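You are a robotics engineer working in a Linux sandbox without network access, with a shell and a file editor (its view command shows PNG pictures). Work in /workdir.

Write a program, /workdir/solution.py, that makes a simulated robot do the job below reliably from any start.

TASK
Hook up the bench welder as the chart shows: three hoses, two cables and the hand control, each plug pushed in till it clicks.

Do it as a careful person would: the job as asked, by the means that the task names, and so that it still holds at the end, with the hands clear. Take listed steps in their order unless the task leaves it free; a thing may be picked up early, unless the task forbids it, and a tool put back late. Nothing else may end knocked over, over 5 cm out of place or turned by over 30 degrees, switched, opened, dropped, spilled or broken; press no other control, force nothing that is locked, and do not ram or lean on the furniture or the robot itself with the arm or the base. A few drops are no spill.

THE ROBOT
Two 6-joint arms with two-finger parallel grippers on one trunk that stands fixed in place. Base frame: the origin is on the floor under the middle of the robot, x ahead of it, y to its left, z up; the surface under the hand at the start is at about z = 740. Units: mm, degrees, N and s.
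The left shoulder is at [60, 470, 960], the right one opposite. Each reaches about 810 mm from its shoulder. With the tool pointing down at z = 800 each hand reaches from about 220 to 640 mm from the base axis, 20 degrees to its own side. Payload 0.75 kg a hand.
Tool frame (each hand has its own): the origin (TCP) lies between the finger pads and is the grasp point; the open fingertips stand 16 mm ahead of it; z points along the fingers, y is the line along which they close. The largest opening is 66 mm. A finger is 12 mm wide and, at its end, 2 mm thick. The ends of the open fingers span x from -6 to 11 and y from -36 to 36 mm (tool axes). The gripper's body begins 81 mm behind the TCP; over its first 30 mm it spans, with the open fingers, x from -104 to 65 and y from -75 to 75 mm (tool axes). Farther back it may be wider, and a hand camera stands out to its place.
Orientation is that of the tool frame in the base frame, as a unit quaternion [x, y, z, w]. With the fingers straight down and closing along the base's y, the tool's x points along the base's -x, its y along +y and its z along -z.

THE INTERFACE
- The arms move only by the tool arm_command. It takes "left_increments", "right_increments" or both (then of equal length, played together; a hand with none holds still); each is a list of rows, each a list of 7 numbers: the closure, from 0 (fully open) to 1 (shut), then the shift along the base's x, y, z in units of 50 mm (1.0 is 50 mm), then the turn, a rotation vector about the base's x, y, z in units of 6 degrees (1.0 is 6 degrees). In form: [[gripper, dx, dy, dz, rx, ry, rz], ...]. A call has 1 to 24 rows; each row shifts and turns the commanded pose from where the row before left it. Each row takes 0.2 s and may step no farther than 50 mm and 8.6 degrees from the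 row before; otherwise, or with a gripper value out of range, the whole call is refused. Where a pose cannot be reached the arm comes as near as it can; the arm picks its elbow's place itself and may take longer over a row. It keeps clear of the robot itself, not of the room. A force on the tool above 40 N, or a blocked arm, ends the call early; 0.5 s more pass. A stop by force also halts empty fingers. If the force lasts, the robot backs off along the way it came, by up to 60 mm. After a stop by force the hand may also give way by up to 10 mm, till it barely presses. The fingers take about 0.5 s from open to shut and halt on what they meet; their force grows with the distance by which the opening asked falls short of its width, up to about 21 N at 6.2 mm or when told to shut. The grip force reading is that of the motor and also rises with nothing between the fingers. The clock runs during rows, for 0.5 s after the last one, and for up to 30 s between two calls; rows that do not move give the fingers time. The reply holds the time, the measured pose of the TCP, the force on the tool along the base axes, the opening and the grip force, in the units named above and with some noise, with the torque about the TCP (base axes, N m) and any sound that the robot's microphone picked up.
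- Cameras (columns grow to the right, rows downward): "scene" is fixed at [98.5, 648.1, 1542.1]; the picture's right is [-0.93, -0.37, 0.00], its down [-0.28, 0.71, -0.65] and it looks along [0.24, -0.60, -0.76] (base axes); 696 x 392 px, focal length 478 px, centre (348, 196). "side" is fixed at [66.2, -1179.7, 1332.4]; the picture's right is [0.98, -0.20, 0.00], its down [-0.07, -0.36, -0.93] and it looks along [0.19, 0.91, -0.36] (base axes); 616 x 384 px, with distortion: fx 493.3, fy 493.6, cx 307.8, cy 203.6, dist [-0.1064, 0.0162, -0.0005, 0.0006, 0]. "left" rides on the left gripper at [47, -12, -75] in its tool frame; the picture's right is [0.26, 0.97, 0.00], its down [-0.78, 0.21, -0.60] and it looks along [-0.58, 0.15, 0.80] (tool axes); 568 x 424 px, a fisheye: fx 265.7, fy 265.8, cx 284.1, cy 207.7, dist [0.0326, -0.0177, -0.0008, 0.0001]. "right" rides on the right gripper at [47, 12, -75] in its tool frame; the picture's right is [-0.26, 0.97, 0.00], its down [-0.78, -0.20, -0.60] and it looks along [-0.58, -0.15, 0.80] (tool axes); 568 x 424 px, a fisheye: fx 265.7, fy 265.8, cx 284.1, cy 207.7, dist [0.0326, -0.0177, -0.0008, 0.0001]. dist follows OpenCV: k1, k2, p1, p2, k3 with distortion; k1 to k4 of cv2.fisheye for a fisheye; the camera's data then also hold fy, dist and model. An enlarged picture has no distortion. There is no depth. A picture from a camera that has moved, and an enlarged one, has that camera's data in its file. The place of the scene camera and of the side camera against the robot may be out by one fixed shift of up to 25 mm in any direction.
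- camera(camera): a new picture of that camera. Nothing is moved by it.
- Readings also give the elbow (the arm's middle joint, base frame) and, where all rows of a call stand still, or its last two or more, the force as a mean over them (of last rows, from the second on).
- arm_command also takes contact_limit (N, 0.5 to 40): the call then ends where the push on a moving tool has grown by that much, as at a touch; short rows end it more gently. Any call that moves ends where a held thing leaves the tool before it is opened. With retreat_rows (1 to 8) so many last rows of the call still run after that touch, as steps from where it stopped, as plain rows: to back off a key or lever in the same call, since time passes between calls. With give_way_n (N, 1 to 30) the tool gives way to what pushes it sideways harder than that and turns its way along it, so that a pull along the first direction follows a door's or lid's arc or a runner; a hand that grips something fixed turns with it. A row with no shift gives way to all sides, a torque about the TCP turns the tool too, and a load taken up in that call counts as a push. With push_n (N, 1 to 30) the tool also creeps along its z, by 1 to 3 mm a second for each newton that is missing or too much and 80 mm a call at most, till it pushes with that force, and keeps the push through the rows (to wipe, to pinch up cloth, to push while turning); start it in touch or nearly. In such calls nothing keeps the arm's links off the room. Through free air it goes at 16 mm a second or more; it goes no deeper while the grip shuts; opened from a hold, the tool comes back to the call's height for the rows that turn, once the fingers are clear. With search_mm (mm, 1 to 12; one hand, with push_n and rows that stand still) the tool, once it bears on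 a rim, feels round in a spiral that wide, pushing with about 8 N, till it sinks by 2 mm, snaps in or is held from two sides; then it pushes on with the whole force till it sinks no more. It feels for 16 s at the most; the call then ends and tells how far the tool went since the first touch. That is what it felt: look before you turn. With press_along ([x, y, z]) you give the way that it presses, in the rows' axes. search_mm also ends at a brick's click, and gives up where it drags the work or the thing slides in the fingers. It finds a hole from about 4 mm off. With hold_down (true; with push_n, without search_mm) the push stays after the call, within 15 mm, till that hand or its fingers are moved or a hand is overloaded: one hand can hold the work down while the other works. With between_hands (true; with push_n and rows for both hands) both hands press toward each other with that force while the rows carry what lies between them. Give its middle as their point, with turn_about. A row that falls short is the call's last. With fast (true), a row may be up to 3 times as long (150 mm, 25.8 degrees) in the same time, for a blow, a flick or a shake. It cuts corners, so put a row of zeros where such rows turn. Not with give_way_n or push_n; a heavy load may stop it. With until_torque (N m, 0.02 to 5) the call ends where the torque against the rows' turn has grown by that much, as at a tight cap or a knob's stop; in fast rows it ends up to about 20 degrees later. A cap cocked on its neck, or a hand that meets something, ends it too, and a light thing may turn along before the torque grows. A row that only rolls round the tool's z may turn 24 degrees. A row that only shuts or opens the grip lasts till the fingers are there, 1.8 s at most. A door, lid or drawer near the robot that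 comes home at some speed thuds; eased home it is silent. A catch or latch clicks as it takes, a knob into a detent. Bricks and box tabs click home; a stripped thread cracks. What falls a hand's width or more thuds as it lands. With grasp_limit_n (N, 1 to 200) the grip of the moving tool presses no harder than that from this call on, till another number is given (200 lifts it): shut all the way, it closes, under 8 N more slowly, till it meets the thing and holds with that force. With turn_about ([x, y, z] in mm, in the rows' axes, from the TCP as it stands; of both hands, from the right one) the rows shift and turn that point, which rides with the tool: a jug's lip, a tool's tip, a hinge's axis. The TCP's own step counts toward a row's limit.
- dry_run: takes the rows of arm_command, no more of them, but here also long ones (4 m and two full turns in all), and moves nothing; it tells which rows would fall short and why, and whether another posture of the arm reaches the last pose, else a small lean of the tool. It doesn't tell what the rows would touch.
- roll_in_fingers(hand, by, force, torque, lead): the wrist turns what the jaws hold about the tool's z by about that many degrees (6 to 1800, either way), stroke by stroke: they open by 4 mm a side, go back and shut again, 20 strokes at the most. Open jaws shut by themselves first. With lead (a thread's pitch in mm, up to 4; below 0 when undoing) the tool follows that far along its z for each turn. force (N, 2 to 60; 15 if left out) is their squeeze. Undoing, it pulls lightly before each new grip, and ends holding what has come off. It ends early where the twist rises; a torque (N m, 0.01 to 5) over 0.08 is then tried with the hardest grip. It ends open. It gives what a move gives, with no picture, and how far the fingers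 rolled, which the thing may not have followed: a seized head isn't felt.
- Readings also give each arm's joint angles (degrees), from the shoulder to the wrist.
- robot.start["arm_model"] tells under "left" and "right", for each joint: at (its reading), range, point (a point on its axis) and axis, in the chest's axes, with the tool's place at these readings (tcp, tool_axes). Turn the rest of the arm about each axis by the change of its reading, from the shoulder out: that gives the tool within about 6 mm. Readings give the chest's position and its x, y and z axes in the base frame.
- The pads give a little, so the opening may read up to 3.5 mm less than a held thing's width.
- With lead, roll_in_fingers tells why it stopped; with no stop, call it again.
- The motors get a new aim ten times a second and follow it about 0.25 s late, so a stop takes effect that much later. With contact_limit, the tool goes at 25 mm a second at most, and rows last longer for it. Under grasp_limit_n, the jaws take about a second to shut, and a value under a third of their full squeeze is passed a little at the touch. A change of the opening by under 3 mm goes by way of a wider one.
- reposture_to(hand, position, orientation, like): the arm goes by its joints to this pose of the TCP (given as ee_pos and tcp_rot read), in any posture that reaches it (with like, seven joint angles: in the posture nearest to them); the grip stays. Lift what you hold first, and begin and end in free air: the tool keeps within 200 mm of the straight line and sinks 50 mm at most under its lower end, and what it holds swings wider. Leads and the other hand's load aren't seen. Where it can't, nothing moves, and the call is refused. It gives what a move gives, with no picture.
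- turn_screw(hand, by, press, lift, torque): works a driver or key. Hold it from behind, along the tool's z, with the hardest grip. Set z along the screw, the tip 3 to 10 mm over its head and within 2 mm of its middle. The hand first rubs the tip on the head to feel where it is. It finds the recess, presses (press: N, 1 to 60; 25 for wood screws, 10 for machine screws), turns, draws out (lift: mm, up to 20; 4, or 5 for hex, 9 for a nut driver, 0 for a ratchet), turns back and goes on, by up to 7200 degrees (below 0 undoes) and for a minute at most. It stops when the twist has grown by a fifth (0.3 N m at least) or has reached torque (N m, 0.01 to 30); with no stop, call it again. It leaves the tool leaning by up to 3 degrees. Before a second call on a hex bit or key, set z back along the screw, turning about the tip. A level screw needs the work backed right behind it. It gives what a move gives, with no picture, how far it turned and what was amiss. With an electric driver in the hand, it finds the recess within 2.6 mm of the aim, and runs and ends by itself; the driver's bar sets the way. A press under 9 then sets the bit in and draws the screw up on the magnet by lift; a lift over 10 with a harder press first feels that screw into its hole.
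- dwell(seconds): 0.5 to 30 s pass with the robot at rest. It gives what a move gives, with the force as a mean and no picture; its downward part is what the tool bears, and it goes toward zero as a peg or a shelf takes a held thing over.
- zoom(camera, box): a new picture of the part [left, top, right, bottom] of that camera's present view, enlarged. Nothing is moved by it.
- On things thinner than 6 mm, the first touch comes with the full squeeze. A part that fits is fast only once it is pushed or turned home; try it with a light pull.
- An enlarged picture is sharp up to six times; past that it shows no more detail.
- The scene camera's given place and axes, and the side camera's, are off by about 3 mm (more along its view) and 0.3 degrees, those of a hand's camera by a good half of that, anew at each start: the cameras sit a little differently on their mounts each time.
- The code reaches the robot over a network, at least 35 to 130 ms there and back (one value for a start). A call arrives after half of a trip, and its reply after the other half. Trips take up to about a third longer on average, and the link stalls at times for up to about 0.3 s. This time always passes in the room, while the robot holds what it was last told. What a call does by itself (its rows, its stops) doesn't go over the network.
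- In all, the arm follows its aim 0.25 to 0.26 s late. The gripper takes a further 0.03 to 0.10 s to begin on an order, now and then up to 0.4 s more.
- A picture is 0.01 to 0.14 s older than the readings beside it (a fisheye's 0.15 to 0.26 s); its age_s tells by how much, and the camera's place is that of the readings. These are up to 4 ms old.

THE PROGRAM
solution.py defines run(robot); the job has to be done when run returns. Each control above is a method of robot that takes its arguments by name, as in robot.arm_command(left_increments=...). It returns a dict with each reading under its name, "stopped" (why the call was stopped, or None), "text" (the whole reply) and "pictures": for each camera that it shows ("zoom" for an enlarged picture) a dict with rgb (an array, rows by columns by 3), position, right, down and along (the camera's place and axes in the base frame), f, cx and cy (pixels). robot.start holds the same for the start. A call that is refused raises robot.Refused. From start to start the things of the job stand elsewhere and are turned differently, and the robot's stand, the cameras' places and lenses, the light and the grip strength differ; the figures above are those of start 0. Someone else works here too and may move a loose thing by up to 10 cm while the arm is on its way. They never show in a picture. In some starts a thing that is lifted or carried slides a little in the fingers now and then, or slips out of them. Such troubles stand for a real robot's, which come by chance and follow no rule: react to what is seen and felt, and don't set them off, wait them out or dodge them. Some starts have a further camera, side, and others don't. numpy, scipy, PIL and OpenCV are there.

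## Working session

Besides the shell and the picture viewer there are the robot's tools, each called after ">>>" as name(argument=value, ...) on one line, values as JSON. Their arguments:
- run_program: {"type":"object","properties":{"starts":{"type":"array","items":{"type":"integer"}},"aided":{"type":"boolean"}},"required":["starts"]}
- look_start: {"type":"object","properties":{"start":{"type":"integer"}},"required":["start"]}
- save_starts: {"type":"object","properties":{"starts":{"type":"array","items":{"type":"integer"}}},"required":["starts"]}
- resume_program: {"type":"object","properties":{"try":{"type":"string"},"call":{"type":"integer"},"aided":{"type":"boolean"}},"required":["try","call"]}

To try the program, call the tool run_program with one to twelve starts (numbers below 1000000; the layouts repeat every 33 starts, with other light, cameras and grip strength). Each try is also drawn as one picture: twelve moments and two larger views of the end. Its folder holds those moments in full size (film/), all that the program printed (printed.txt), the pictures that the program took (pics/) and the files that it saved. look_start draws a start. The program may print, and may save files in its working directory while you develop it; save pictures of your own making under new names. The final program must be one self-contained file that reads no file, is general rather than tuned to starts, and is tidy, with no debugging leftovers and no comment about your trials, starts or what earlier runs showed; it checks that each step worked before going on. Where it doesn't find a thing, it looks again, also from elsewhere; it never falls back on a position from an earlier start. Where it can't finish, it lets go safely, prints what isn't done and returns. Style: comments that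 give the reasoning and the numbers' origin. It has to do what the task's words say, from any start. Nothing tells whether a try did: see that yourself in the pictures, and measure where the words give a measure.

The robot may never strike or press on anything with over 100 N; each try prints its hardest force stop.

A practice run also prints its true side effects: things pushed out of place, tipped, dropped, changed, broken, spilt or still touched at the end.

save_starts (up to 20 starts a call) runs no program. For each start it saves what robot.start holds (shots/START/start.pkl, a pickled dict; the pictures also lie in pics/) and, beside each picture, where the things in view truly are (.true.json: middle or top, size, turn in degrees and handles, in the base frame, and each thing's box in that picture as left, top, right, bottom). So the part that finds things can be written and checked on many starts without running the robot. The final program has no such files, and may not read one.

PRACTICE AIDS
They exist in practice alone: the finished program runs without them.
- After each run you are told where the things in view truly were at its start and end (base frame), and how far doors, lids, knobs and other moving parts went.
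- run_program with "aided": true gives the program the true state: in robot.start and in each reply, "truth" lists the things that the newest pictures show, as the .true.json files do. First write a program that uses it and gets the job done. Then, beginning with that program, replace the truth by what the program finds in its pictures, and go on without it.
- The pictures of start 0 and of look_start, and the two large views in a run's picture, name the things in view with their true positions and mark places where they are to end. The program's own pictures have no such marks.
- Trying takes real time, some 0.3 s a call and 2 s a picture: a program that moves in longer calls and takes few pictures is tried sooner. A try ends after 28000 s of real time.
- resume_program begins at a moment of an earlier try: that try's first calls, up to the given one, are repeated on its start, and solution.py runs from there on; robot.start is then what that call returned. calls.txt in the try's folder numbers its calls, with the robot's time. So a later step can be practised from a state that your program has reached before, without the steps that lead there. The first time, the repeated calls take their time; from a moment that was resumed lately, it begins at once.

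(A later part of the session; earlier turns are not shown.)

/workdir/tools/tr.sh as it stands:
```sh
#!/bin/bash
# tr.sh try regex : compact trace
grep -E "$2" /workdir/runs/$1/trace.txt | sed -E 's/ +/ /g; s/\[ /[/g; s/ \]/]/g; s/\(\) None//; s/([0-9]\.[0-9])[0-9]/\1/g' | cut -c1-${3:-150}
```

View /workdir/v/charts.png

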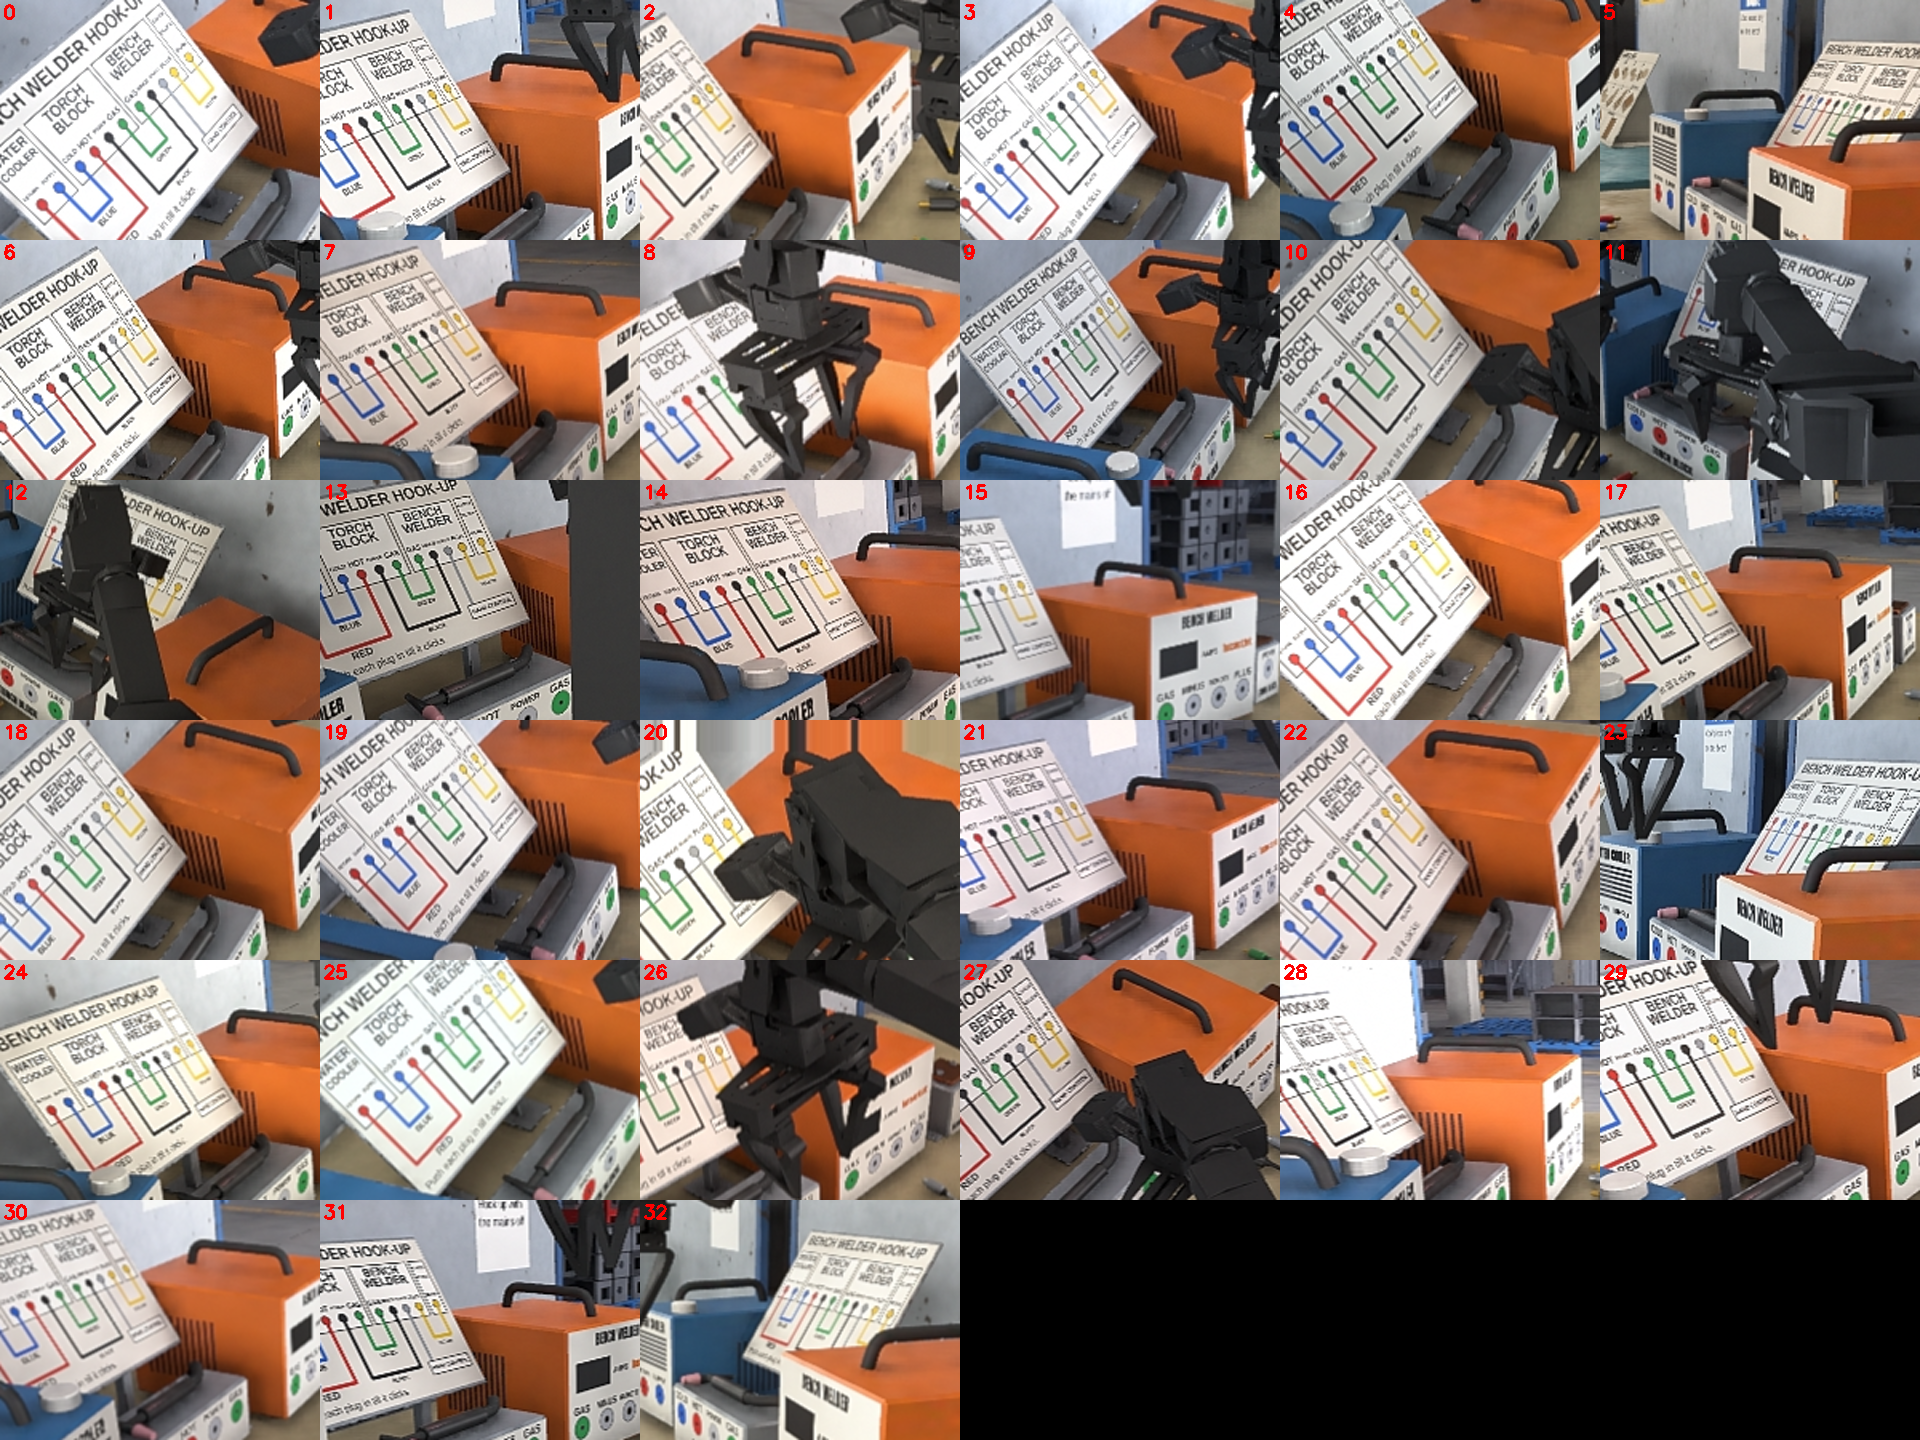

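>>> run_program(starts=[358,359,360,361,362,402,408,410,420,399,409,451])

```text
start 358: the program ran to its end; ended at 686 s after 383 calls; force stops 0; side effects: none; picture: runs/042_start358/film.png
truly, at the start (base frame, mm): blue hose middle [382.0, 331.0, 744.0]; blue plug middle [468.0, 388.0, 748.0], turned -95.0 degrees; blue plug middle [456.0, 259.0, 748.0], turned -95.0 degrees; red hose middle [311.0, 335.0, 744.0]; red plug middle [425.0, 465.0, 748.0], turned -88.0 degrees; red plug middle [433.0, 213.0, 748.0], turned -88.0 degrees; green hose middle [381.0, 53.0, 744.0]; green plug middle [460.0, 107.0, 747.0], turned -92.0 degrees; green plug middle [456.0, -6.0, 747.0], turned -92.0 degrees; black cable middle [357.0, 65.0, 744.0]; black plug middle [495.0, 155.0, 751.0], turned -101.0 degrees; black plug middle [450.0, -72.0, 751.0], turned -101.0 degrees; yellow cable middle [386.0, -252.0, 745.0]; yellow plug middle [480.0, -200.0, 751.0], turned -101.0 degrees; yellow plug middle [453.0, -335.0, 751.0], turned -101.0 degrees; grey lead middle [362.0, -180.0, 745.0]
truly, at the end (base frame, mm): blue hose middle [464.0, 321.0, 790.0]; blue plug middle [531.0, 391.0, 795.0], turned -84.0 degrees; blue plug middle [557.0, 265.0, 795.0], turned -90.0 degrees; red hose middle [424.0, 320.0, 771.0]; red plug middle [524.0, 452.0, 795.0], turned -84.0 degrees; red plug middle [556.0, 205.0, 795.0], turned -90.0 degrees; green hose middle [464.0, 35.0, 791.0]; green plug middle [558.0, 85.0, 795.0], turned -90.0 degrees; green plug middle [521.0, -28.0, 795.0], turned -89.0 degrees; black cable middle [419.0, 35.0, 777.0]; black plug middle [553.0, 145.0, 795.0], turned -90.0 degrees; black plug middle [515.0, -86.0,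 794.0], turned -89.0 degrees; yellow cable middle [454.0, -276.0, 788.0]; yellow plug middle [518.0, -202.0, 795.0], turned -89.0 degrees; yellow plug middle [553.0, -340.0, 795.0], turned -90.0 degrees; grey lead middle [401.0, -180.0, 768.0]
All eleven plugs have clicked and are still in.

start 359: the program ran to its end; ended at 713 s after 395 calls; force stops 0; side effects: none; picture: runs/042_start359/film.png
truly, at the start (base frame, mm): blue hose middle [352.0, 317.0, 744.0]; blue plug middle [408.0, 395.0, 748.0], turned -75.0 degrees; blue plug middle [444.0, 303.0, 748.0], turned -57.0 degrees; red hose middle [328.0, 352.0, 744.0]; red plug middle [445.0, 486.0, 748.0], turned -85.0 degrees; red plug middle [446.0, 225.0, 748.0], turned -90.0 degrees; green hose middle [319.0, 11.0, 744.0]; green plug middle [379.0, 87.0, 747.0], turned -75.0 degrees; green plug middle [409.0, -22.0, 747.0], turned -75.0 degrees; black cable middle [323.0, 9.0, 744.0]; black plug middle [421.0, 141.0, 751.0], turned -81.0 degrees; black plug middle [456.0, -88.0, 751.0], turned -81.0 degrees; yellow cable middle [318.0, -294.0, 746.0]; yellow plug middle [358.0, -189.0, 751.0], turned -66.0 degrees; yellow plug middle [413.0, -315.0, 751.0], turned -66.0 degrees; grey lead middle [330.0, -171.0, 745.0]
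truly, at the end (base frame, mm): blue hose middle [423.0, 335.0, 790.0]; blue plug middle [496.0, 403.0, 795.0], turned -93.0 degrees; blue plug middle [507.0, 265.0, 795.0], turned -91.0 degrees; red hose middle [389.0, 337.0, 775.0]; red plug middle [499.0, 465.0, 795.0], turned -93.0 degrees; red plug middle [506.0, 205.0, 795.0], turned -91.0 degrees; green hose middle [430.0, 29.0, 790.0]; green plug middle [508.0, 85.0, 795.0], turned -90.0 degrees; green plug middle [507.0, -28.0, 795.0], turned -90.0 degrees; black cable middle [387.0, 31.0, 778.0]; black plug middle [503.0, 145.0, 795.0], turned -90.0 degrees; black plug middle [503.0, -86.0, 795.0], turned -90.0 degrees; yellow cable middle [424.0, -281.0, 789.0]; yellow plug middle [503.0, -202.0, 795.0], turned -90.0 degrees; yellow plug middle [503.0, -340.0, 795.0], turned -90.0 degrees; grey lead middle [385.0, -176.0, 768.0]
All eleven plugs have clicked and are still in.

start 360: the program ran to its end; ended at 787 s after 414 calls; force stops 0; side effects: none; picture: runs/042_start360/film.png
truly, at the start (base frame, mm): blue hose middle [429.0, 251.0, 744.0]; blue plug middle [459.0, 350.0, 748.0], turned -56.0 degrees; blue plug middle [531.0, 242.0, 748.0], turned -56.0 degrees; red hose middle [303.0, 275.0, 744.0]; red plug middle [413.0, 408.0, 748.0], turned -86.0 degrees; red plug middle [429.0, 156.0, 748.0], turned -86.0 degrees; green hose middle [377.0, -36.0, 744.0]; green plug middle [448.0, 29.0, 747.0], turned -84.0 degrees; green plug middle [460.0, -83.0, 747.0], turned -84.0 degrees; black cable middle [335.0, 2.0, 744.0]; black plug middle [472.0, 92.0, 751.0], turned -101.0 degrees; black plug middle [428.0, -134.0, 751.0], turned -101.0 degrees; yellow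 cable middle [334.0, -344.0, 745.0]; yellow plug middle [364.0, -250.0, 751.0], turned -63.0 degrees; yellow plug middle [426.0, -373.0, 751.0], turned -63.0 degrees; grey lead middle [323.0, -248.0, 745.0]
truly, at the end (base frame, mm): blue hose middle [469.0, 270.0, 790.0]; blue plug middle [542.0, 336.0, 795.0], turned -83.0 degrees; blue plug middle [557.0, 215.0, 795.0], turned -90.0 degrees; red hose middle [429.0, 268.0, 773.0]; red plug middle [535.0, 398.0, 795.0], turned -83.0 degrees; red plug middle [557.0, 155.0, 795.0], turned -90.0 degrees; green hose middle [464.0, -16.0, 791.0]; green plug middle [558.0, 35.0, 795.0], turned -90.0 degrees; green plug middle [520.0, -81.0, 795.0], turned -90.0 degrees; black cable middle [420.0, -16.0, 779.0]; black plug middle [553.0, 95.0, 795.0], turned -90.0 degrees; black plug middle [516.0, -139.0, 795.0], turned -90.0 degrees; yellow cable middle [465.0, -325.0, 789.0]; yellow plug middle [515.0, -255.0, 795.0], turned -90.0 degrees; yellow plug middle [553.0, -390.0, 795.0], turned -90.0 degrees; grey lead middle [404.0, -241.0, 768.0]
All eleven plugs have clicked and are still in.

start 361: the program ran to its end; ended at 650 s after 390 calls; force stops 0; side effects: none; picture: runs/042_start361/film.png
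truly, at the start (base frame, mm): blue hose middle [290.0, 404.0, 744.0]; blue plug middle [389.0, 431.0, 748.0], turned -114.0 degrees; blue plug middle [336.0, 312.0, 748.0], turned -114.0 degrees; red hose middle [257.0, 396.0, 744.0]; red plug middle [380.0, 517.0, 748.0], turned -92.0 degrees; red plug middle [370.0, 265.0, 748.0], turned -92.0 degrees; green hose middle [357.0, 107.0, 744.0]; green plug middle [443.0, 149.0, 747.0], turned -100.0 degrees; green plug middle [423.0, 38.0, 747.0], turned -100.0 degrees; black cable middle [274.0, 92.0, 744.0]; black plug middle [405.0, 192.0, 751.0], turned -97.0 degrees; black plug middle [375.0, -37.0, 751.0], turned -97.0 degrees; yellow cable middle [305.0, -267.0, 745.0]; yellow plug middle [373.0, -185.0, 751.0], turned -82.0 degrees; yellow plug middle [392.0, -322.0, 751.0], turned -82.0 degrees; grey lead middle [300.0, -147.0, 745.0]
truly, at the end (base frame, mm): blue hose middle [453.0, 377.0, 790.0]; blue plug middle [556.0, 440.0, 795.0], turned -73.0 degrees; blue plug middle [507.0, 315.0, 795.0], turned -89.0 degrees; red hose middle [405.0, 371.0, 771.0]; red plug middle [538.0, 499.0, 795.0], turned -72.0 degrees; red plug middle [507.0, 255.0, 795.0], turned -90.0 degrees; green hose middle [432.0, 78.0, 791.0]; green plug middle [509.0, 135.0, 795.0], turned -90.0 degrees; green plug middle [510.0, 16.0, 795.0], turned -96.0 degrees; black cable middle [384.0, 83.0, 779.0]; black plug middle [502.0, 195.0, 795.0], turned -91.0 degrees; black plug middle [499.0, -41.0, 795.0], turned -95.0 degrees; yellow cable middle [417.0, -224.0, 789.0]; yellow plug middle [487.0, -157.0, 795.0], turned -96.0 degrees; yellow plug middle [503.0, -290.0, 795.0], turned -90.0 degrees; grey lead middle [378.0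, -134.0, 768.0]
All eleven plugs have clicked and are still in.

start 362: the program ran to its end; ended at 696 s after 388 calls; force stops 0; side effects: none; picture: runs/042_start362/film.png
truly, at the start (base frame, mm): blue hose middle [358.0, 258.0, 744.0]; blue plug middle [429.0, 333.0, 748.0], turned -83.0 degrees; blue plug middle [445.0, 204.0, 748.0], turned -83.0 degrees; red hose middle [308.0, 240.0, 744.0]; red plug middle [390.0, 392.0, 748.0], turned -75.0 degrees; red plug middle [453.0, 148.0, 748.0], turned -75.0 degrees; green hose middle [332.0, -54.0, 744.0]; green plug middle [378.0, 30.0, 747.0], turned -65.0 degrees; green plug middle [426.0, -73.0, 747.0], turned -65.0 degrees; black cable middle [302.0, -43.0, 744.0]; black plug middle [387.0, 97.0, 751.0], turned -76.0 degrees; black plug middle [444.0, -127.0, 751.0], turned -76.0 degrees; yellow cable middle [366.0, -355.0, 745.0]; yellow plug middle [407.0, -256.0, 751.0], turned -63.0 degrees; yellow plug middle [471.0, -379.0, 751.0], turned -63.0 degrees; grey lead middle [318.0, -198.0, 745.0]
truly, at the end (base frame, mm): blue hose middle [431.0, 274.0, 791.0]; blue plug middle [517.0, 336.0, 795.0], turned -85.0 degrees; blue plug middle [508.0, 215.0, 795.0], turned -90.0 degrees; red hose middle [392.0, 275.0, 771.0]; red plug middle [511.0, 397.0, 795.0], turned -85.0 degrees; red plug middle [507.0, 155.0, 795.0], turned -90.0 degrees; green hose middle [440.0, -25.0, 790.0]; green plug middle [508.0, 35.0, 795.0], turned -90.0 degrees; green plug middle [526.0, -84.0, 795.0], turned -95.0 degrees; black cable middle [393.0, -20.0, 778.0]; black plug middle [503.0, 95.0, 795.0], turned -90.0 degrees; black plug middle [515.0, -142.0, 795.0], turned -95.0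 degrees; yellow cable middle [422.0, -319.0, 789.0]; yellow plug middle [504.0, -257.0, 795.0], turned -95.0 degrees; yellow plug middle [503.0, -390.0, 795.0], turned -90.0 degrees; grey lead middle [389.0, -217.0, 768.0]
All eleven plugs have clicked and are still in.

start 402: the program ran to its end; ended at 815 s after 427 calls; force stops 0; side effects: none; picture: runs/042_start402/film.png
truly, at the start (base frame, mm): blue hose middle [281.0, 292.0, 744.0]; blue plug middle [338.0, 378.0, 748.0], turned -73.0 degrees; blue plug middle [377.0, 254.0, 748.0], turned -73.0 degrees; red hose middle [280.0, 326.0, 744.0]; red plug middle [386.0, 462.0, 748.0], turned -85.0 degrees; red plug middle [409.0, 211.0, 748.0], turned -85.0 degrees; green hose middle [338.0, 72.0, 744.0]; green plug middle [428.0, 104.0, 747.0], turned -106.0 degrees; green plug middle [397.0, -4.0, 747.0], turned -106.0 degrees; black cable middle [337.0, 55.0, 744.0]; black plug middle [457.0, 168.0, 751.0], turned -91.0 degrees; black plug middle [452.0, -63.0, 751.0], turned -91.0 degrees; yellow cable middle [300.0, -203.0, 747.0]; yellow plug middle [361.0, -112.0, 751.0], turned -88.0 degrees; yellow plug middle [366.0, -250.0, 751.0], turned -88.0 degrees; grey lead middle [329.0, -161.0, 745.0]
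truly, at the end (base frame, mm): blue hose middle [468.0, 323.0, 792.0]; blue plug middle [582.0, 371.0, 795.0], turned -72.0 degrees; blue plug middle [507.0, 265.0, 795.0], turned -90.0 degrees; red hose middle [417.0, 314.0, 768.0]; red plug middle [562.0, 429.0, 795.0], turned -70.0 degrees; red plug middle [507.0, 205.0, 795.0], turned -90.0 degrees; green hose middle [433.0, 29.0, 790.0]; green plug middle [508.0, 85.0, 795.0], turned -90.0 degrees; green plug middle [513.0, -31.0, 795.0], turned -96.0 degrees; black cable middle [386.0, 34.0, 778.0]; black plug middle [503.0, 145.0, 795.0], turned -90.0 degrees; black plug middle [502.0, -88.0, 795.0], turned -96.0 degrees; yellow cable middle [432.0, -287.0, 789.0]; yellow plug middle [489.0, -203.0, 795.0], turned -96.0 degrees; yellow plug middle [503.0, -340.0, 795.0], turned -90.0 degrees; grey lead middle [376.0, -167.0, 768.0]
All eleven plugs have clicked and are still in.

start 408: the program ran to its end; ended at 683 s after 382 calls; force stops 0; side effects: none; picture: runs/042_start408/film.png
truly, at the start (base frame, mm): blue hose middle [290.0, 357.0, 748.0]; blue plug middle [365.0, 423.0, 748.0], turned -87.0 degrees; blue plug middle [376.0, 313.0, 749.0], turned -77.0 degrees; red hose middle [300.0, 369.0, 747.0]; red plug middle [403.0, 497.0, 748.0], turned -92.0 degrees; red plug middle [428.0, 247.0, 748.0], turned -86.0 degrees; green hose middle [338.0, 68.0, 744.0]; green plug middle [403.0, 139.0, 747.0], turned -79.0 degrees; green plug middle [424.0, 28.0, 747.0], turned -79.0 degrees; black cable middle [243.0, 85.0, 744.0]; black plug middle [369.0, 191.0, 751.0], turned -94.0 degrees; black plug middle [351.0, -40.0, 751.0], turned -94.0 degrees; yellow cable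 middle [258.0, -258.0, 746.0]; yellow plug middle [293.0, -186.0, 751.0], turned -68.0 degrees; yellow plug middle [346.0, -312.0, 751.0], turned -67.0 degrees; grey lead middle [257.0, -111.0, 745.0]
truly, at the end (base frame, mm): blue hose middle [372.0, 380.0, 789.0]; blue plug middle [445.0, 448.0, 795.0], turned -91.0 degrees; blue plug middle [457.0, 315.0, 795.0], turned -91.0 degrees; red hose middle [351.0, 386.0, 789.0]; red plug middle [446.0, 510.0, 795.0], turned -92.0 degrees; red plug middle [457.0, 255.0, 795.0], turned -89.0 degrees; green hose middle [381.0, 79.0, 791.0]; green plug middle [459.0, 135.0, 795.0], turned -90.0 degrees; green plug middle [459.0, 22.0, 795.0], turned -90.0 degrees; black cable middle [337.0, 80.0, 778.0]; black plug middle [453.0, 195.0, 795.0], turned -90.0 degrees; black plug middle [453.0, -36.0, 795.0], turned -90.0 degrees; yellow cable middle [392.0, -206.0, 792.0]; yellow plug middle [453.0, -152.0, 795.0], turned -90.0 degrees; yellow plug middle [453.0, -290.0, 795.0], turned -89.0 degrees; grey lead middle [335.0, -123.0, 768.0]
All eleven plugs have clicked and are still in.

start 410: the program ran to its end; ended at 2148 s after 713 calls; force stops 0; side effects: none; picture: runs/042_start410/film.png
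truly, at the start (base frame, mm): blue hose middle [345.0, 208.0, 746.0]; blue plug middle [431.0, 267.0, 748.0], turned -93.0 degrees; blue plug middle [419.0, 141.0, 748.0], turned -91.0 degrees; red hose middle [358.0, 208.0, 744.0]; red plug middle [471.0, 339.0, 748.0], turned -85.0 degrees; red plug middle [484.0, 89.0, 748.0], turned -89.0 degrees; green hose middle [285.0, -37.0, 747.0]; green plug middle [376.0, -7.0, 748.0], turned -108.0 degrees; green plug middle [342.0, -113.0, 747.0], turned -107.0 degrees; black cable middle [330.0, -72.0, 747.0]; black plug middle [455.0, 34.0, 751.0], turned -95.0 degrees; black plug middle [438.0, -197.0, 751.0], turned -95.0 degrees; yellow cable middle [339.0, -355.0, 745.0]; yellow plug middle [441.0, -322.0, 751.0], turned -112.0 degrees; yellow plug middle [389.0, -450.0, 751.0], turned -112.0 degrees; grey lead middle [319.0, -266.0, 745.0]
truly, at the end (base frame, mm): blue hose middle [427.0, 230.0, 791.0]; blue plug middle [507.0, 295.0, 795.0], turned -90.0 degrees; blue plug middle [507.0, 165.0, 795.0], turned -90.0 degrees; red hose middle [391.0, 232.0, 774.0]; red plug middle [508.0, 357.0, 795.0], turned -90.0 degrees; red plug middle [506.0, 105.0, 795.0], turned -90.0 degrees; green hose middle [432.0, -65.0, 785.0]; green plug middle [507.0, -15.0, 795.0], turned -91.0 degrees; green plug middle [508.0, -128.0, 795.0], turned -90.0 degrees; black cable middle [378.0, -107.0, 786.0]; black plug middle [491.0, 6.0, 757.0], turned -78.0 degrees; black plug middle [503.0, -186.0, 795.0], turned -89.0 degrees; yellow cable middle [421.0, -370.0, 789.0]; yellow plug middle [503.0, -302.0, 795.0], turned -90.0 degrees; yellow plug middle [503.0, -440.0, 795.0], turned -90.0 degrees; grey lead middle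 [385.0, -274.0, 768.0]
Not done: the black plug is not in the torch block's POWER socket: the plug was not found.

start 420: the program ran to its end; ended at 774 s after 437 calls; force stops 0; side effects: none; picture: runs/042_start420/film.png
truly, at the start (base frame, mm): blue hose middle [247.0, 230.0, 749.0]; blue plug middle [307.0, 304.0, 748.0], turned -79.0 degrees; blue plug middle [338.0, 213.0, 749.0], turned -58.0 degrees; red hose middle [263.0, 297.0, 744.0]; red plug middle [347.0, 450.0, 748.0], turned -73.0 degrees; red plug middle [408.0, 205.0, 748.0], turned -75.0 degrees; green hose middle [280.0, 88.0, 744.0]; green plug middle [368.0, 128.0, 747.0], turned -101.0 degrees; green plug middle [344.0, 18.0, 747.0], turned -102.0 degrees; black cable middle [288.0, -50.0, 746.0]; black plug middle [400.0, 78.0, 751.0], turned -81.0 degrees; black plug middle [410.0, -148.0, 751.0], turned -80.0 degrees; yellow cable middle [252.0, -315.0, 745.0]; yellow plug middle [310.0, -238.0, 751.0], turned -92.0 degrees; yellow plug middle [306.0, -376.0, 751.0], turned -91.0 degrees; grey lead middle [290.0, -214.0, 745.0]
truly, at the end (base frame, mm): blue hose middle [387.0, 275.0, 791.0]; blue plug middle [478.0, 342.0, 795.0], turned -76.0 degrees; blue plug middle [457.0, 215.0, 795.0], turned -90.0 degrees; red hose middle [342.0, 271.0, 768.0]; red plug middle [462.0, 402.0, 795.0], turned -76.0 degrees; red plug middle [456.0, 155.0, 794.0], turned -89.0 degrees; green hose middle [381.0, -21.0, 791.0]; green plug middle [458.0, 35.0, 795.0], turned -90.0 degrees; green plug middle [458.0, -78.0, 795.0], turned -90.0 degrees; black cable middle [337.0, -19.0, 778.0]; black plug middle [453.0, 95.0, 795.0], turned -90.0 degrees;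 black plug middle [453.0, -136.0, 795.0], turned -90.0 degrees; yellow cable middle [398.0, -330.0, 789.0]; yellow plug middle [453.0, -252.0, 795.0], turned -90.0 degrees; yellow plug middle [453.0, -390.0, 795.0], turned -90.0 degrees; grey lead middle [335.0, -220.0, 768.0]
All eleven plugs have clicked and are still in.

start 399: the program ran to its end; ended at 714 s after 392 calls; force stops 0; side effects: none; picture: runs/042_start399/film.png
truly, at the start (base frame, mm): blue hose middle [385.0, 199.0, 750.0]; blue plug middle [457.0, 270.0, 748.0], turned -84.0 degrees; blue plug middle [472.0, 141.0, 748.0], turned -84.0 degrees; red hose middle [245.0, 298.0, 744.0]; red plug middle [365.0, 422.0, 748.0], turned -91.0 degrees; red plug middle [361.0, 170.0, 748.0], turned -91.0 degrees; green hose middle [326.0, 19.0, 744.0]; green plug middle [411.0, 63.0, 747.0], turned -99.0 degrees; green plug middle [394.0, -49.0, 747.0], turned -99.0 degrees; black cable middle [272.0, -8.0, 744.0]; black plug middle [363.0, 128.0, 751.0], turned -78.0 degrees; black plug middle [410.0, -98.0, 751.0], turned -78.0 degrees; yellow cable middle [345.0, -260.0, 745.0]; yellow plug middle [425.0, -189.0, 751.0], turned -88.0 degrees; yellow plug middle [429.0, -327.0, 751.0], turned -88.0 degrees; grey lead middle [321.0, -151.0, 745.0]
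truly, at the end (base frame, mm): blue hose middle [453.0, 328.0, 795.0]; blue plug middle [555.0, 385.0, 795.0], turned -76.0 degrees; blue plug middle [507.0, 265.0, 795.0], turned -90.0 degrees; red hose middle [405.0, 321.0, 770.0]; red plug middle [539.0, 445.0, 795.0], turned -75.0 degrees; red plug middle [507.0, 205.0, 795.0], turned -91.0 degrees; green hose middle [427.0, 32.0, 790.0]; green plug middle [508.0, 85.0, 795.0], turned -91.0 degrees; green plug middle [501.0, -33.0, 795.0], turned -97.0 degrees; black cable middle [380.0, 35.0, 778.0]; black plug middle [503.0, 145.0, 795.0], turned -90.0 degrees; black plug middle [489.0, -90.0, 795.0], turned -97.0 degrees; yellow cable middle [408.0, -271.0, 789.0]; yellow plug middle [475.0, -205.0, 795.0], turned -97.0 degrees; yellow plug middle [503.0, -340.0, 795.0], turned -90.0 degrees; grey lead middle [362.0, -162.0, 768.0]
All eleven plugs have clicked and are still in.

start 409: the program ran to its end; ended at 793 s after 443 calls; force stops 0; side effects: none; picture: runs/042_start409/film.png
truly, at the start (base frame, mm): blue hose middle [389.0, 258.0, 744.0]; blue plug middle [442.0, 346.0, 748.0], turned -70.0 degrees; blue plug middle [486.0, 224.0, 748.0], turned -70.0 degrees; red hose middle [379.0, 250.0, 744.0]; red plug middle [454.0, 406.0, 748.0], turned -72.0 degrees; red plug middle [530.0, 165.0, 748.0], turned -72.0 degrees; green hose middle [425.0, 79.0, 744.0]; green plug middle [516.0, 107.0, 747.0], turned -109.0 degrees; green plug middle [479.0, 0.0, 747.0], turned -109.0 degrees; black cable middle [333.0, -59.0, 745.0]; black plug middle [431.0, 74.0, 751.0], turned -81.0 degrees; black plug middle [468.0, -154.0, 751.0], turned -81.0 degrees; yellow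 cable middle [393.0, -351.0, 745.0]; yellow plug middle [468.0, -274.0, 751.0], turned -85.0 degrees; yellow plug middle [481.0, -412.0, 751.0], turned -85.0 degrees; grey lead middle [337.0, -238.0, 745.0]
truly, at the end (base frame, mm): blue hose middle [478.0, 276.0, 791.0]; blue plug middle [559.0, 348.0, 795.0], turned -78.0 degrees; blue plug middle [557.0, 215.0, 795.0], turned -90.0 degrees; red hose middle [435.0, 271.0, 770.0]; red plug middle [545.0, 408.0, 795.0], turned -77.0 degrees; red plug middle [557.0, 155.0, 795.0], turned -91.0 degrees; green hose middle [477.0, -20.0, 791.0]; green plug middle [558.0, 35.0, 795.0], turned -90.0 degrees; green plug middle [550.0, -83.0, 795.0], turned -96.0 degrees; black cable middle [429.0, -14.0, 778.0]; black plug middle [553.0, 95.0, 795.0], turned -90.0 degrees; black plug middle [537.0, -140.0, 794.0], turned -96.0 degrees; yellow cable middle [458.0, -322.0, 788.0]; yellow plug middle [524.0, -255.0, 795.0], turned -96.0 degrees; yellow plug middle [552.0, -390.0, 795.0], turned -90.0 degrees; grey lead middle [416.0, -229.0, 768.0]
All eleven plugs have clicked and are still in.

start 451: the program ran to its end; ended at 852 s after 450 calls; force stops 0; side effects: none; picture: runs/042_start451/film.png
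truly, at the start (base frame, mm): blue hose middle [311.0, 319.0, 748.0]; blue plug middle [378.0, 394.0, 748.0], turned -81.0 degrees; blue plug middle [402.0, 279.0, 749.0], turned -74.0 degrees; red hose middle [326.0, 331.0, 746.0]; red plug middle [425.0, 463.0, 748.0], turned -90.0 degrees; red plug middle [459.0, 214.0, 748.0], turned -85.0 degrees; green hose middle [371.0, -20.0, 744.0]; green plug middle [431.0, 55.0, 747.0], turned -75.0 degrees; green plug middle [460.0, -55.0, 747.0], turned -75.0 degrees; black cable middle [259.0, 80.0, 744.0]; black plug middle [407.0, 152.0, 751.0], turned -108.0 degrees; black plug middle [334.0, -67.0, 751.0], turned -108.0 degrees; yellow cable middle [315.0, -331.0, 745.0]; yellow plug middle [348.0, -229.0, 751.0], turned -58.0 degrees; yellow plug middle [421.0, -346.0, 751.0], turned -58.0 degrees; grey lead middle [326.0, -139.0, 745.0]
truly, at the end (base frame, mm): blue hose middle [414.0, 323.0, 788.0]; blue plug middle [483.0, 387.0, 795.0], turned -90.0 degrees; blue plug middle [507.0, 265.0, 795.0], turned -91.0 degrees; red hose middle [392.0, 333.0, 788.0]; red plug middle [483.0, 450.0, 795.0], turned -91.0 degrees; red plug middle [506.0, 204.0, 795.0], turned -88.0 degrees; green hose middle [435.0, 31.0, 790.0]; green plug middle [508.0, 85.0, 795.0], turned -90.0 degrees; green plug middle [518.0, -22.0, 795.0], turned -92.0 degrees; black cable middle [389.0, 34.0, 777.0]; black plug middle [503.0, 145.0, 795.0], turned -90.0 degrees; black plug middle [511.0, -80.0, 795.0], turned -92.0 degrees; yellow cable middle [423.0, -265.0, 789.0]; yellow plug middle [505.0, -196.0, 795.0], turned -92.0 degrees; yellow plug middle [503.0, -340.0, 795.0], turned -90.0 degrees; grey lead middle [387.0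, -158.0, 768.0]
All eleven plugs have clicked and are still in.
```

```bash
cd /workdir; for s in 358 359 360 361 362 402 408 420 399 409 451; do echo "== $s"; tools/tr.sh 042_start$s 'SETBACK|OVER|EVENT.*(pop|thud|stopped|force|left)' 110; done; echo; echo 410; tools/tr.sh 042_start410 '=====|SETBACK|OVER|neighbour|lay down|plan|close|shut|EVENT.*(pop|thud|stopped|force|left)' 140 | sed -n 1,90p
```

```text
== 358
== 359
== 360
== 361
== 362
== 402
c73 p21 SETBACK the hand came down on something
c151 p35 SETBACK the fingers came down on something
== 408
== 420
c149 p34 OVER black POWER [413.3 81.2 748.3] 138.9 1.0
c198 p42 OVER black MINUS [367.9 -93.4 748.6] -81.4 -1.0
c287 p56 EVENT None stopped in row 7 (right hand): the held thing left the tool; the commanded pose is now the
c287 p56 SETBACK the arm was stopped
== 399
c41 p16 SETBACK the plug was not found
== 409
c102 p24 EVENT None stopped in row 8 (left hand): the held thing left the tool; the commanded pose is now the 
c102 p24 SETBACK the arm was stopped
c177 p38 OVER black POWER [453.3 78.8 747.7] 124.7 1.0
c189 p40 EVENT thud stopped in row 11 (left hand): the held thing left the tool; the commanded pose is now the
c189 p40 SETBACK the arm was stopped
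c195 p41 OVER black POWER [459.4 112.9 749.6] 126.5 1.0
== 451
c102 p28 SETBACK the plug was not found

410
c29 p11 ===== blue SUPPLY try 0 [518.1 289.2 795.]
c35 p13 neighbour [482.9 337.4 745.7] on top False covered False shadow False
c35 p13 neighbour [482.9 337.7 746.6] on top False covered False shadow False
c35 p13 plan 0.0 left 0 0
c38 p14 close blue [441.8 261.5 745.8] -4.1 0.1 support 0.8
c43 p14 shut [0.5 0.9 -1.5] [0.8 -0.7 -0.0] 14.7 [21.4 -0. -10.6]
c62 p17 ===== blue COLD try 0 [516.6 159.0 795.]
c64 p18 neighbour [492.6 84.8 746.5] on top False covered False shadow False
c64 p18 plan 11.6 left 0 0
c67 p19 close blue [429.1 129.1 746.1] -37.0 -0.2 support 0.8
c72 p19 shut [0.8 0.2 -1.2] [1.3 -0.4 -0.2] 14.6 [21.4 -0. -10.9]
c92 p22 ===== red RETURN try 0 [519.0 351.2 795.]
c96 p24 plan 0.0 left 0 0
c99 p25 close red [483.5 336.9 744.9] 4.1 0.7 support 0.8
c104 p25 shut [0.7 -0.6 -0.9] [0.9 -0.4 -0.1] 14.6 [21.2 0. -11.0]
c123 p28 ===== red HOT try 0 [516.0 99.0 795.]
c125 p29 plan 0.0 left 0 0
c128 p30 close red [491.1 84.2 746.0] -2.0 -0.1 support 0.7
c133 p30 shut [-0.7 0.2 -1.8] [-0.2 0.0 0.1] 14.6 [22.8 -0. -10.2]
c152 p33 ===== green GAS try 0 [514.9 -20.9 795.]
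c158 p35 neighbour [470.0 30.5 747.4] on top False covered True shadow False
c158 p35 neighbour [449.8 -204.7 746.5] on top False covered False shadow False
c158 p35 plan 1.9 right 0 0
c161 p36 close green [382.9 -16.7 745.0] -18.0 -5.8 support 0.7
c166 p36 shut [-1.9 0.0 -1.4] [-0.3 -2.5 -0.0] 13.8 [24.1 0. -11.6]
c185 p39 ===== green GAS try 0 [513.4 -133.5 795.]
c191 p42 neighbour [466.3 -217.6 746.2] on top False covered False shadow False
c191 p42 plan 24.5 right 0 0
c194 p43 close green [334.6 -144.2 746.9] -70.4 -4.1 support 0.5
c199 p43 shut [0.7 2.0 3.6] [1.2 2.5 0.2] 13.3 [24.0 -0. -16.6]
c202 p44 SETBACK the plug lies badly in the fingers
c204 p44 lay down [334.6 -144.2 746.9] [348.9 -214.4 747.3] [224.8 230.2 292.2]
c206 p44 EVENT None stopped in row 6 (right hand): the held thing left the tool; the commanded pose is now the measured one
c206 p44 SETBACK in recovery the arm was stopped
c209 p44 ===== green GAS try 1 [513.4 -133.5 795.]
c214 p46 plan 0.0 right 0 3
c217 p47 close green [432.5 -153.8 746.7] -19.1 -1.1 support 0.7
c222 p47 shut [1.1 2.5 0.5] [1.4 2.8 -0.3] 13.5 [24.4 -0. -13.3]
c240 p50 ===== black POWER try 0 [515.5 39.0 795.]
c246 p52 plan 73.8 right -8 0
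c249 p53 close black [500.2 27.0 747.6] 44.1 -12.5 support 0.5
c249 p53 SETBACK the plug is no longer where it lay
c252 p53 ===== black MINUS try 0 [512.8 -191.5 795.]
c257 p55 plan 0.0 right 0 0
c260 p56 close black [493.3 -247.9 749.3] 6.8 -0.2 support 0.6
c265 p56 shut [-0.0 0.2 -0.7] [1. 0.9 -0.5] 20.1 [24.5 -0. -8.3]
c284 p59 ===== black POWER try 1 [515.5 39.0 795.]
c312 p71 SETBACK the plug was not found
c312 p71 ===== black POWER try 2 [515.5 39.0 795.]
c317 p73 plan 38.2 right 0 0
c321 p74 close black [492.6 11.3 752.4] 27.1 -28.3 support 0.4
c323 p74 SETBACK the hand came down on something
c326 p74 ===== black POWER try 3 [515.5 39.0 795.]
c354 p86 SETBACK the plug was not found
c354 p86 ===== yellow PLUS try 0 [511.7 -307.5 795.]
c356 p87 neighbour [449.0 -293.8 748.5] on top False covered False shadow True
c356 p87 OVER grey REMOTE [449.0 -293.8 748.5] -310.8 1.0
c358 p88 plan 0.0 right 0 0
c361 p89 close grey [449.7 -294.8 747.7] -14.1 0.1 support 0.6
c366 p89 shut [-1.4 1.7 -0.6] [2.2 1.2 -0.2] 16.7 [23.2 -0. -10.6]
c367 p89 lay down [449.7 -294.8 747.7] [450.3 -234.8 748.8] [67.3 70.9 82.3]
c372 p89 plan 0.0 right 0 0
c375 p90 close yellow [446.5 -336.6 750.1] -23.7 -0.2 support 0.6
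c380 p90 shut [0.4 0.8 -1.7] [2.0 1.4 -0.9] 20.6 [24.3 -0. -7.5]
c399 p93 ===== yellow WORK try 0 [508.6 -445.2 795.]
c401 p94 plan 0.0 right 0 0
c404 p95 close yellow [404.0 -482.7 749.4] -41.7 -0.3 support 0.7
c409 p95 shut [0.2 0.4 -1.4] [2.4 1.4 -0.6] 20.6 [24.6 -0. -7.8]
c428 p98 ===== grey REMOTE try 0 [512.3 -249.5 795.]
c430 p99 plan 0.0 right 0 0
c433 p100 close grey [455.7 -231.3 747.7] 1.8 0.2 support 0.6
c438 p100 shut [0.3 -0.1 -0.7] [1.4 2.6 -0.1] 16.4 [21.0 0. -10.5]
c500 p117 ===== black POWER try 4 [515.5 39.0 795.]
c527 p129 SETBACK the plug was not found
c527 p129 ===== black POWER try 5 [515.5 39.0 795.]
c555 p141 SETBACK the plug was not found
c555 p141 ===== black POWER try 6 [515.5 39.0 795.]
c583 p153 SETBACK the plug was not found
c606 p164 ===== black POWER try 7 [515.5 39.0 795.]
c633 p176 SETBACK the plug was not found
c633 p176 ===== black POWER try 8 [515.5 39.0 795.]
c661 p188 SETBACK the plug was not found
c661 p188 ===== black POWER try 9 [515.5 39.0 795.]
c689 p200 SETBACK the plug was not found
```

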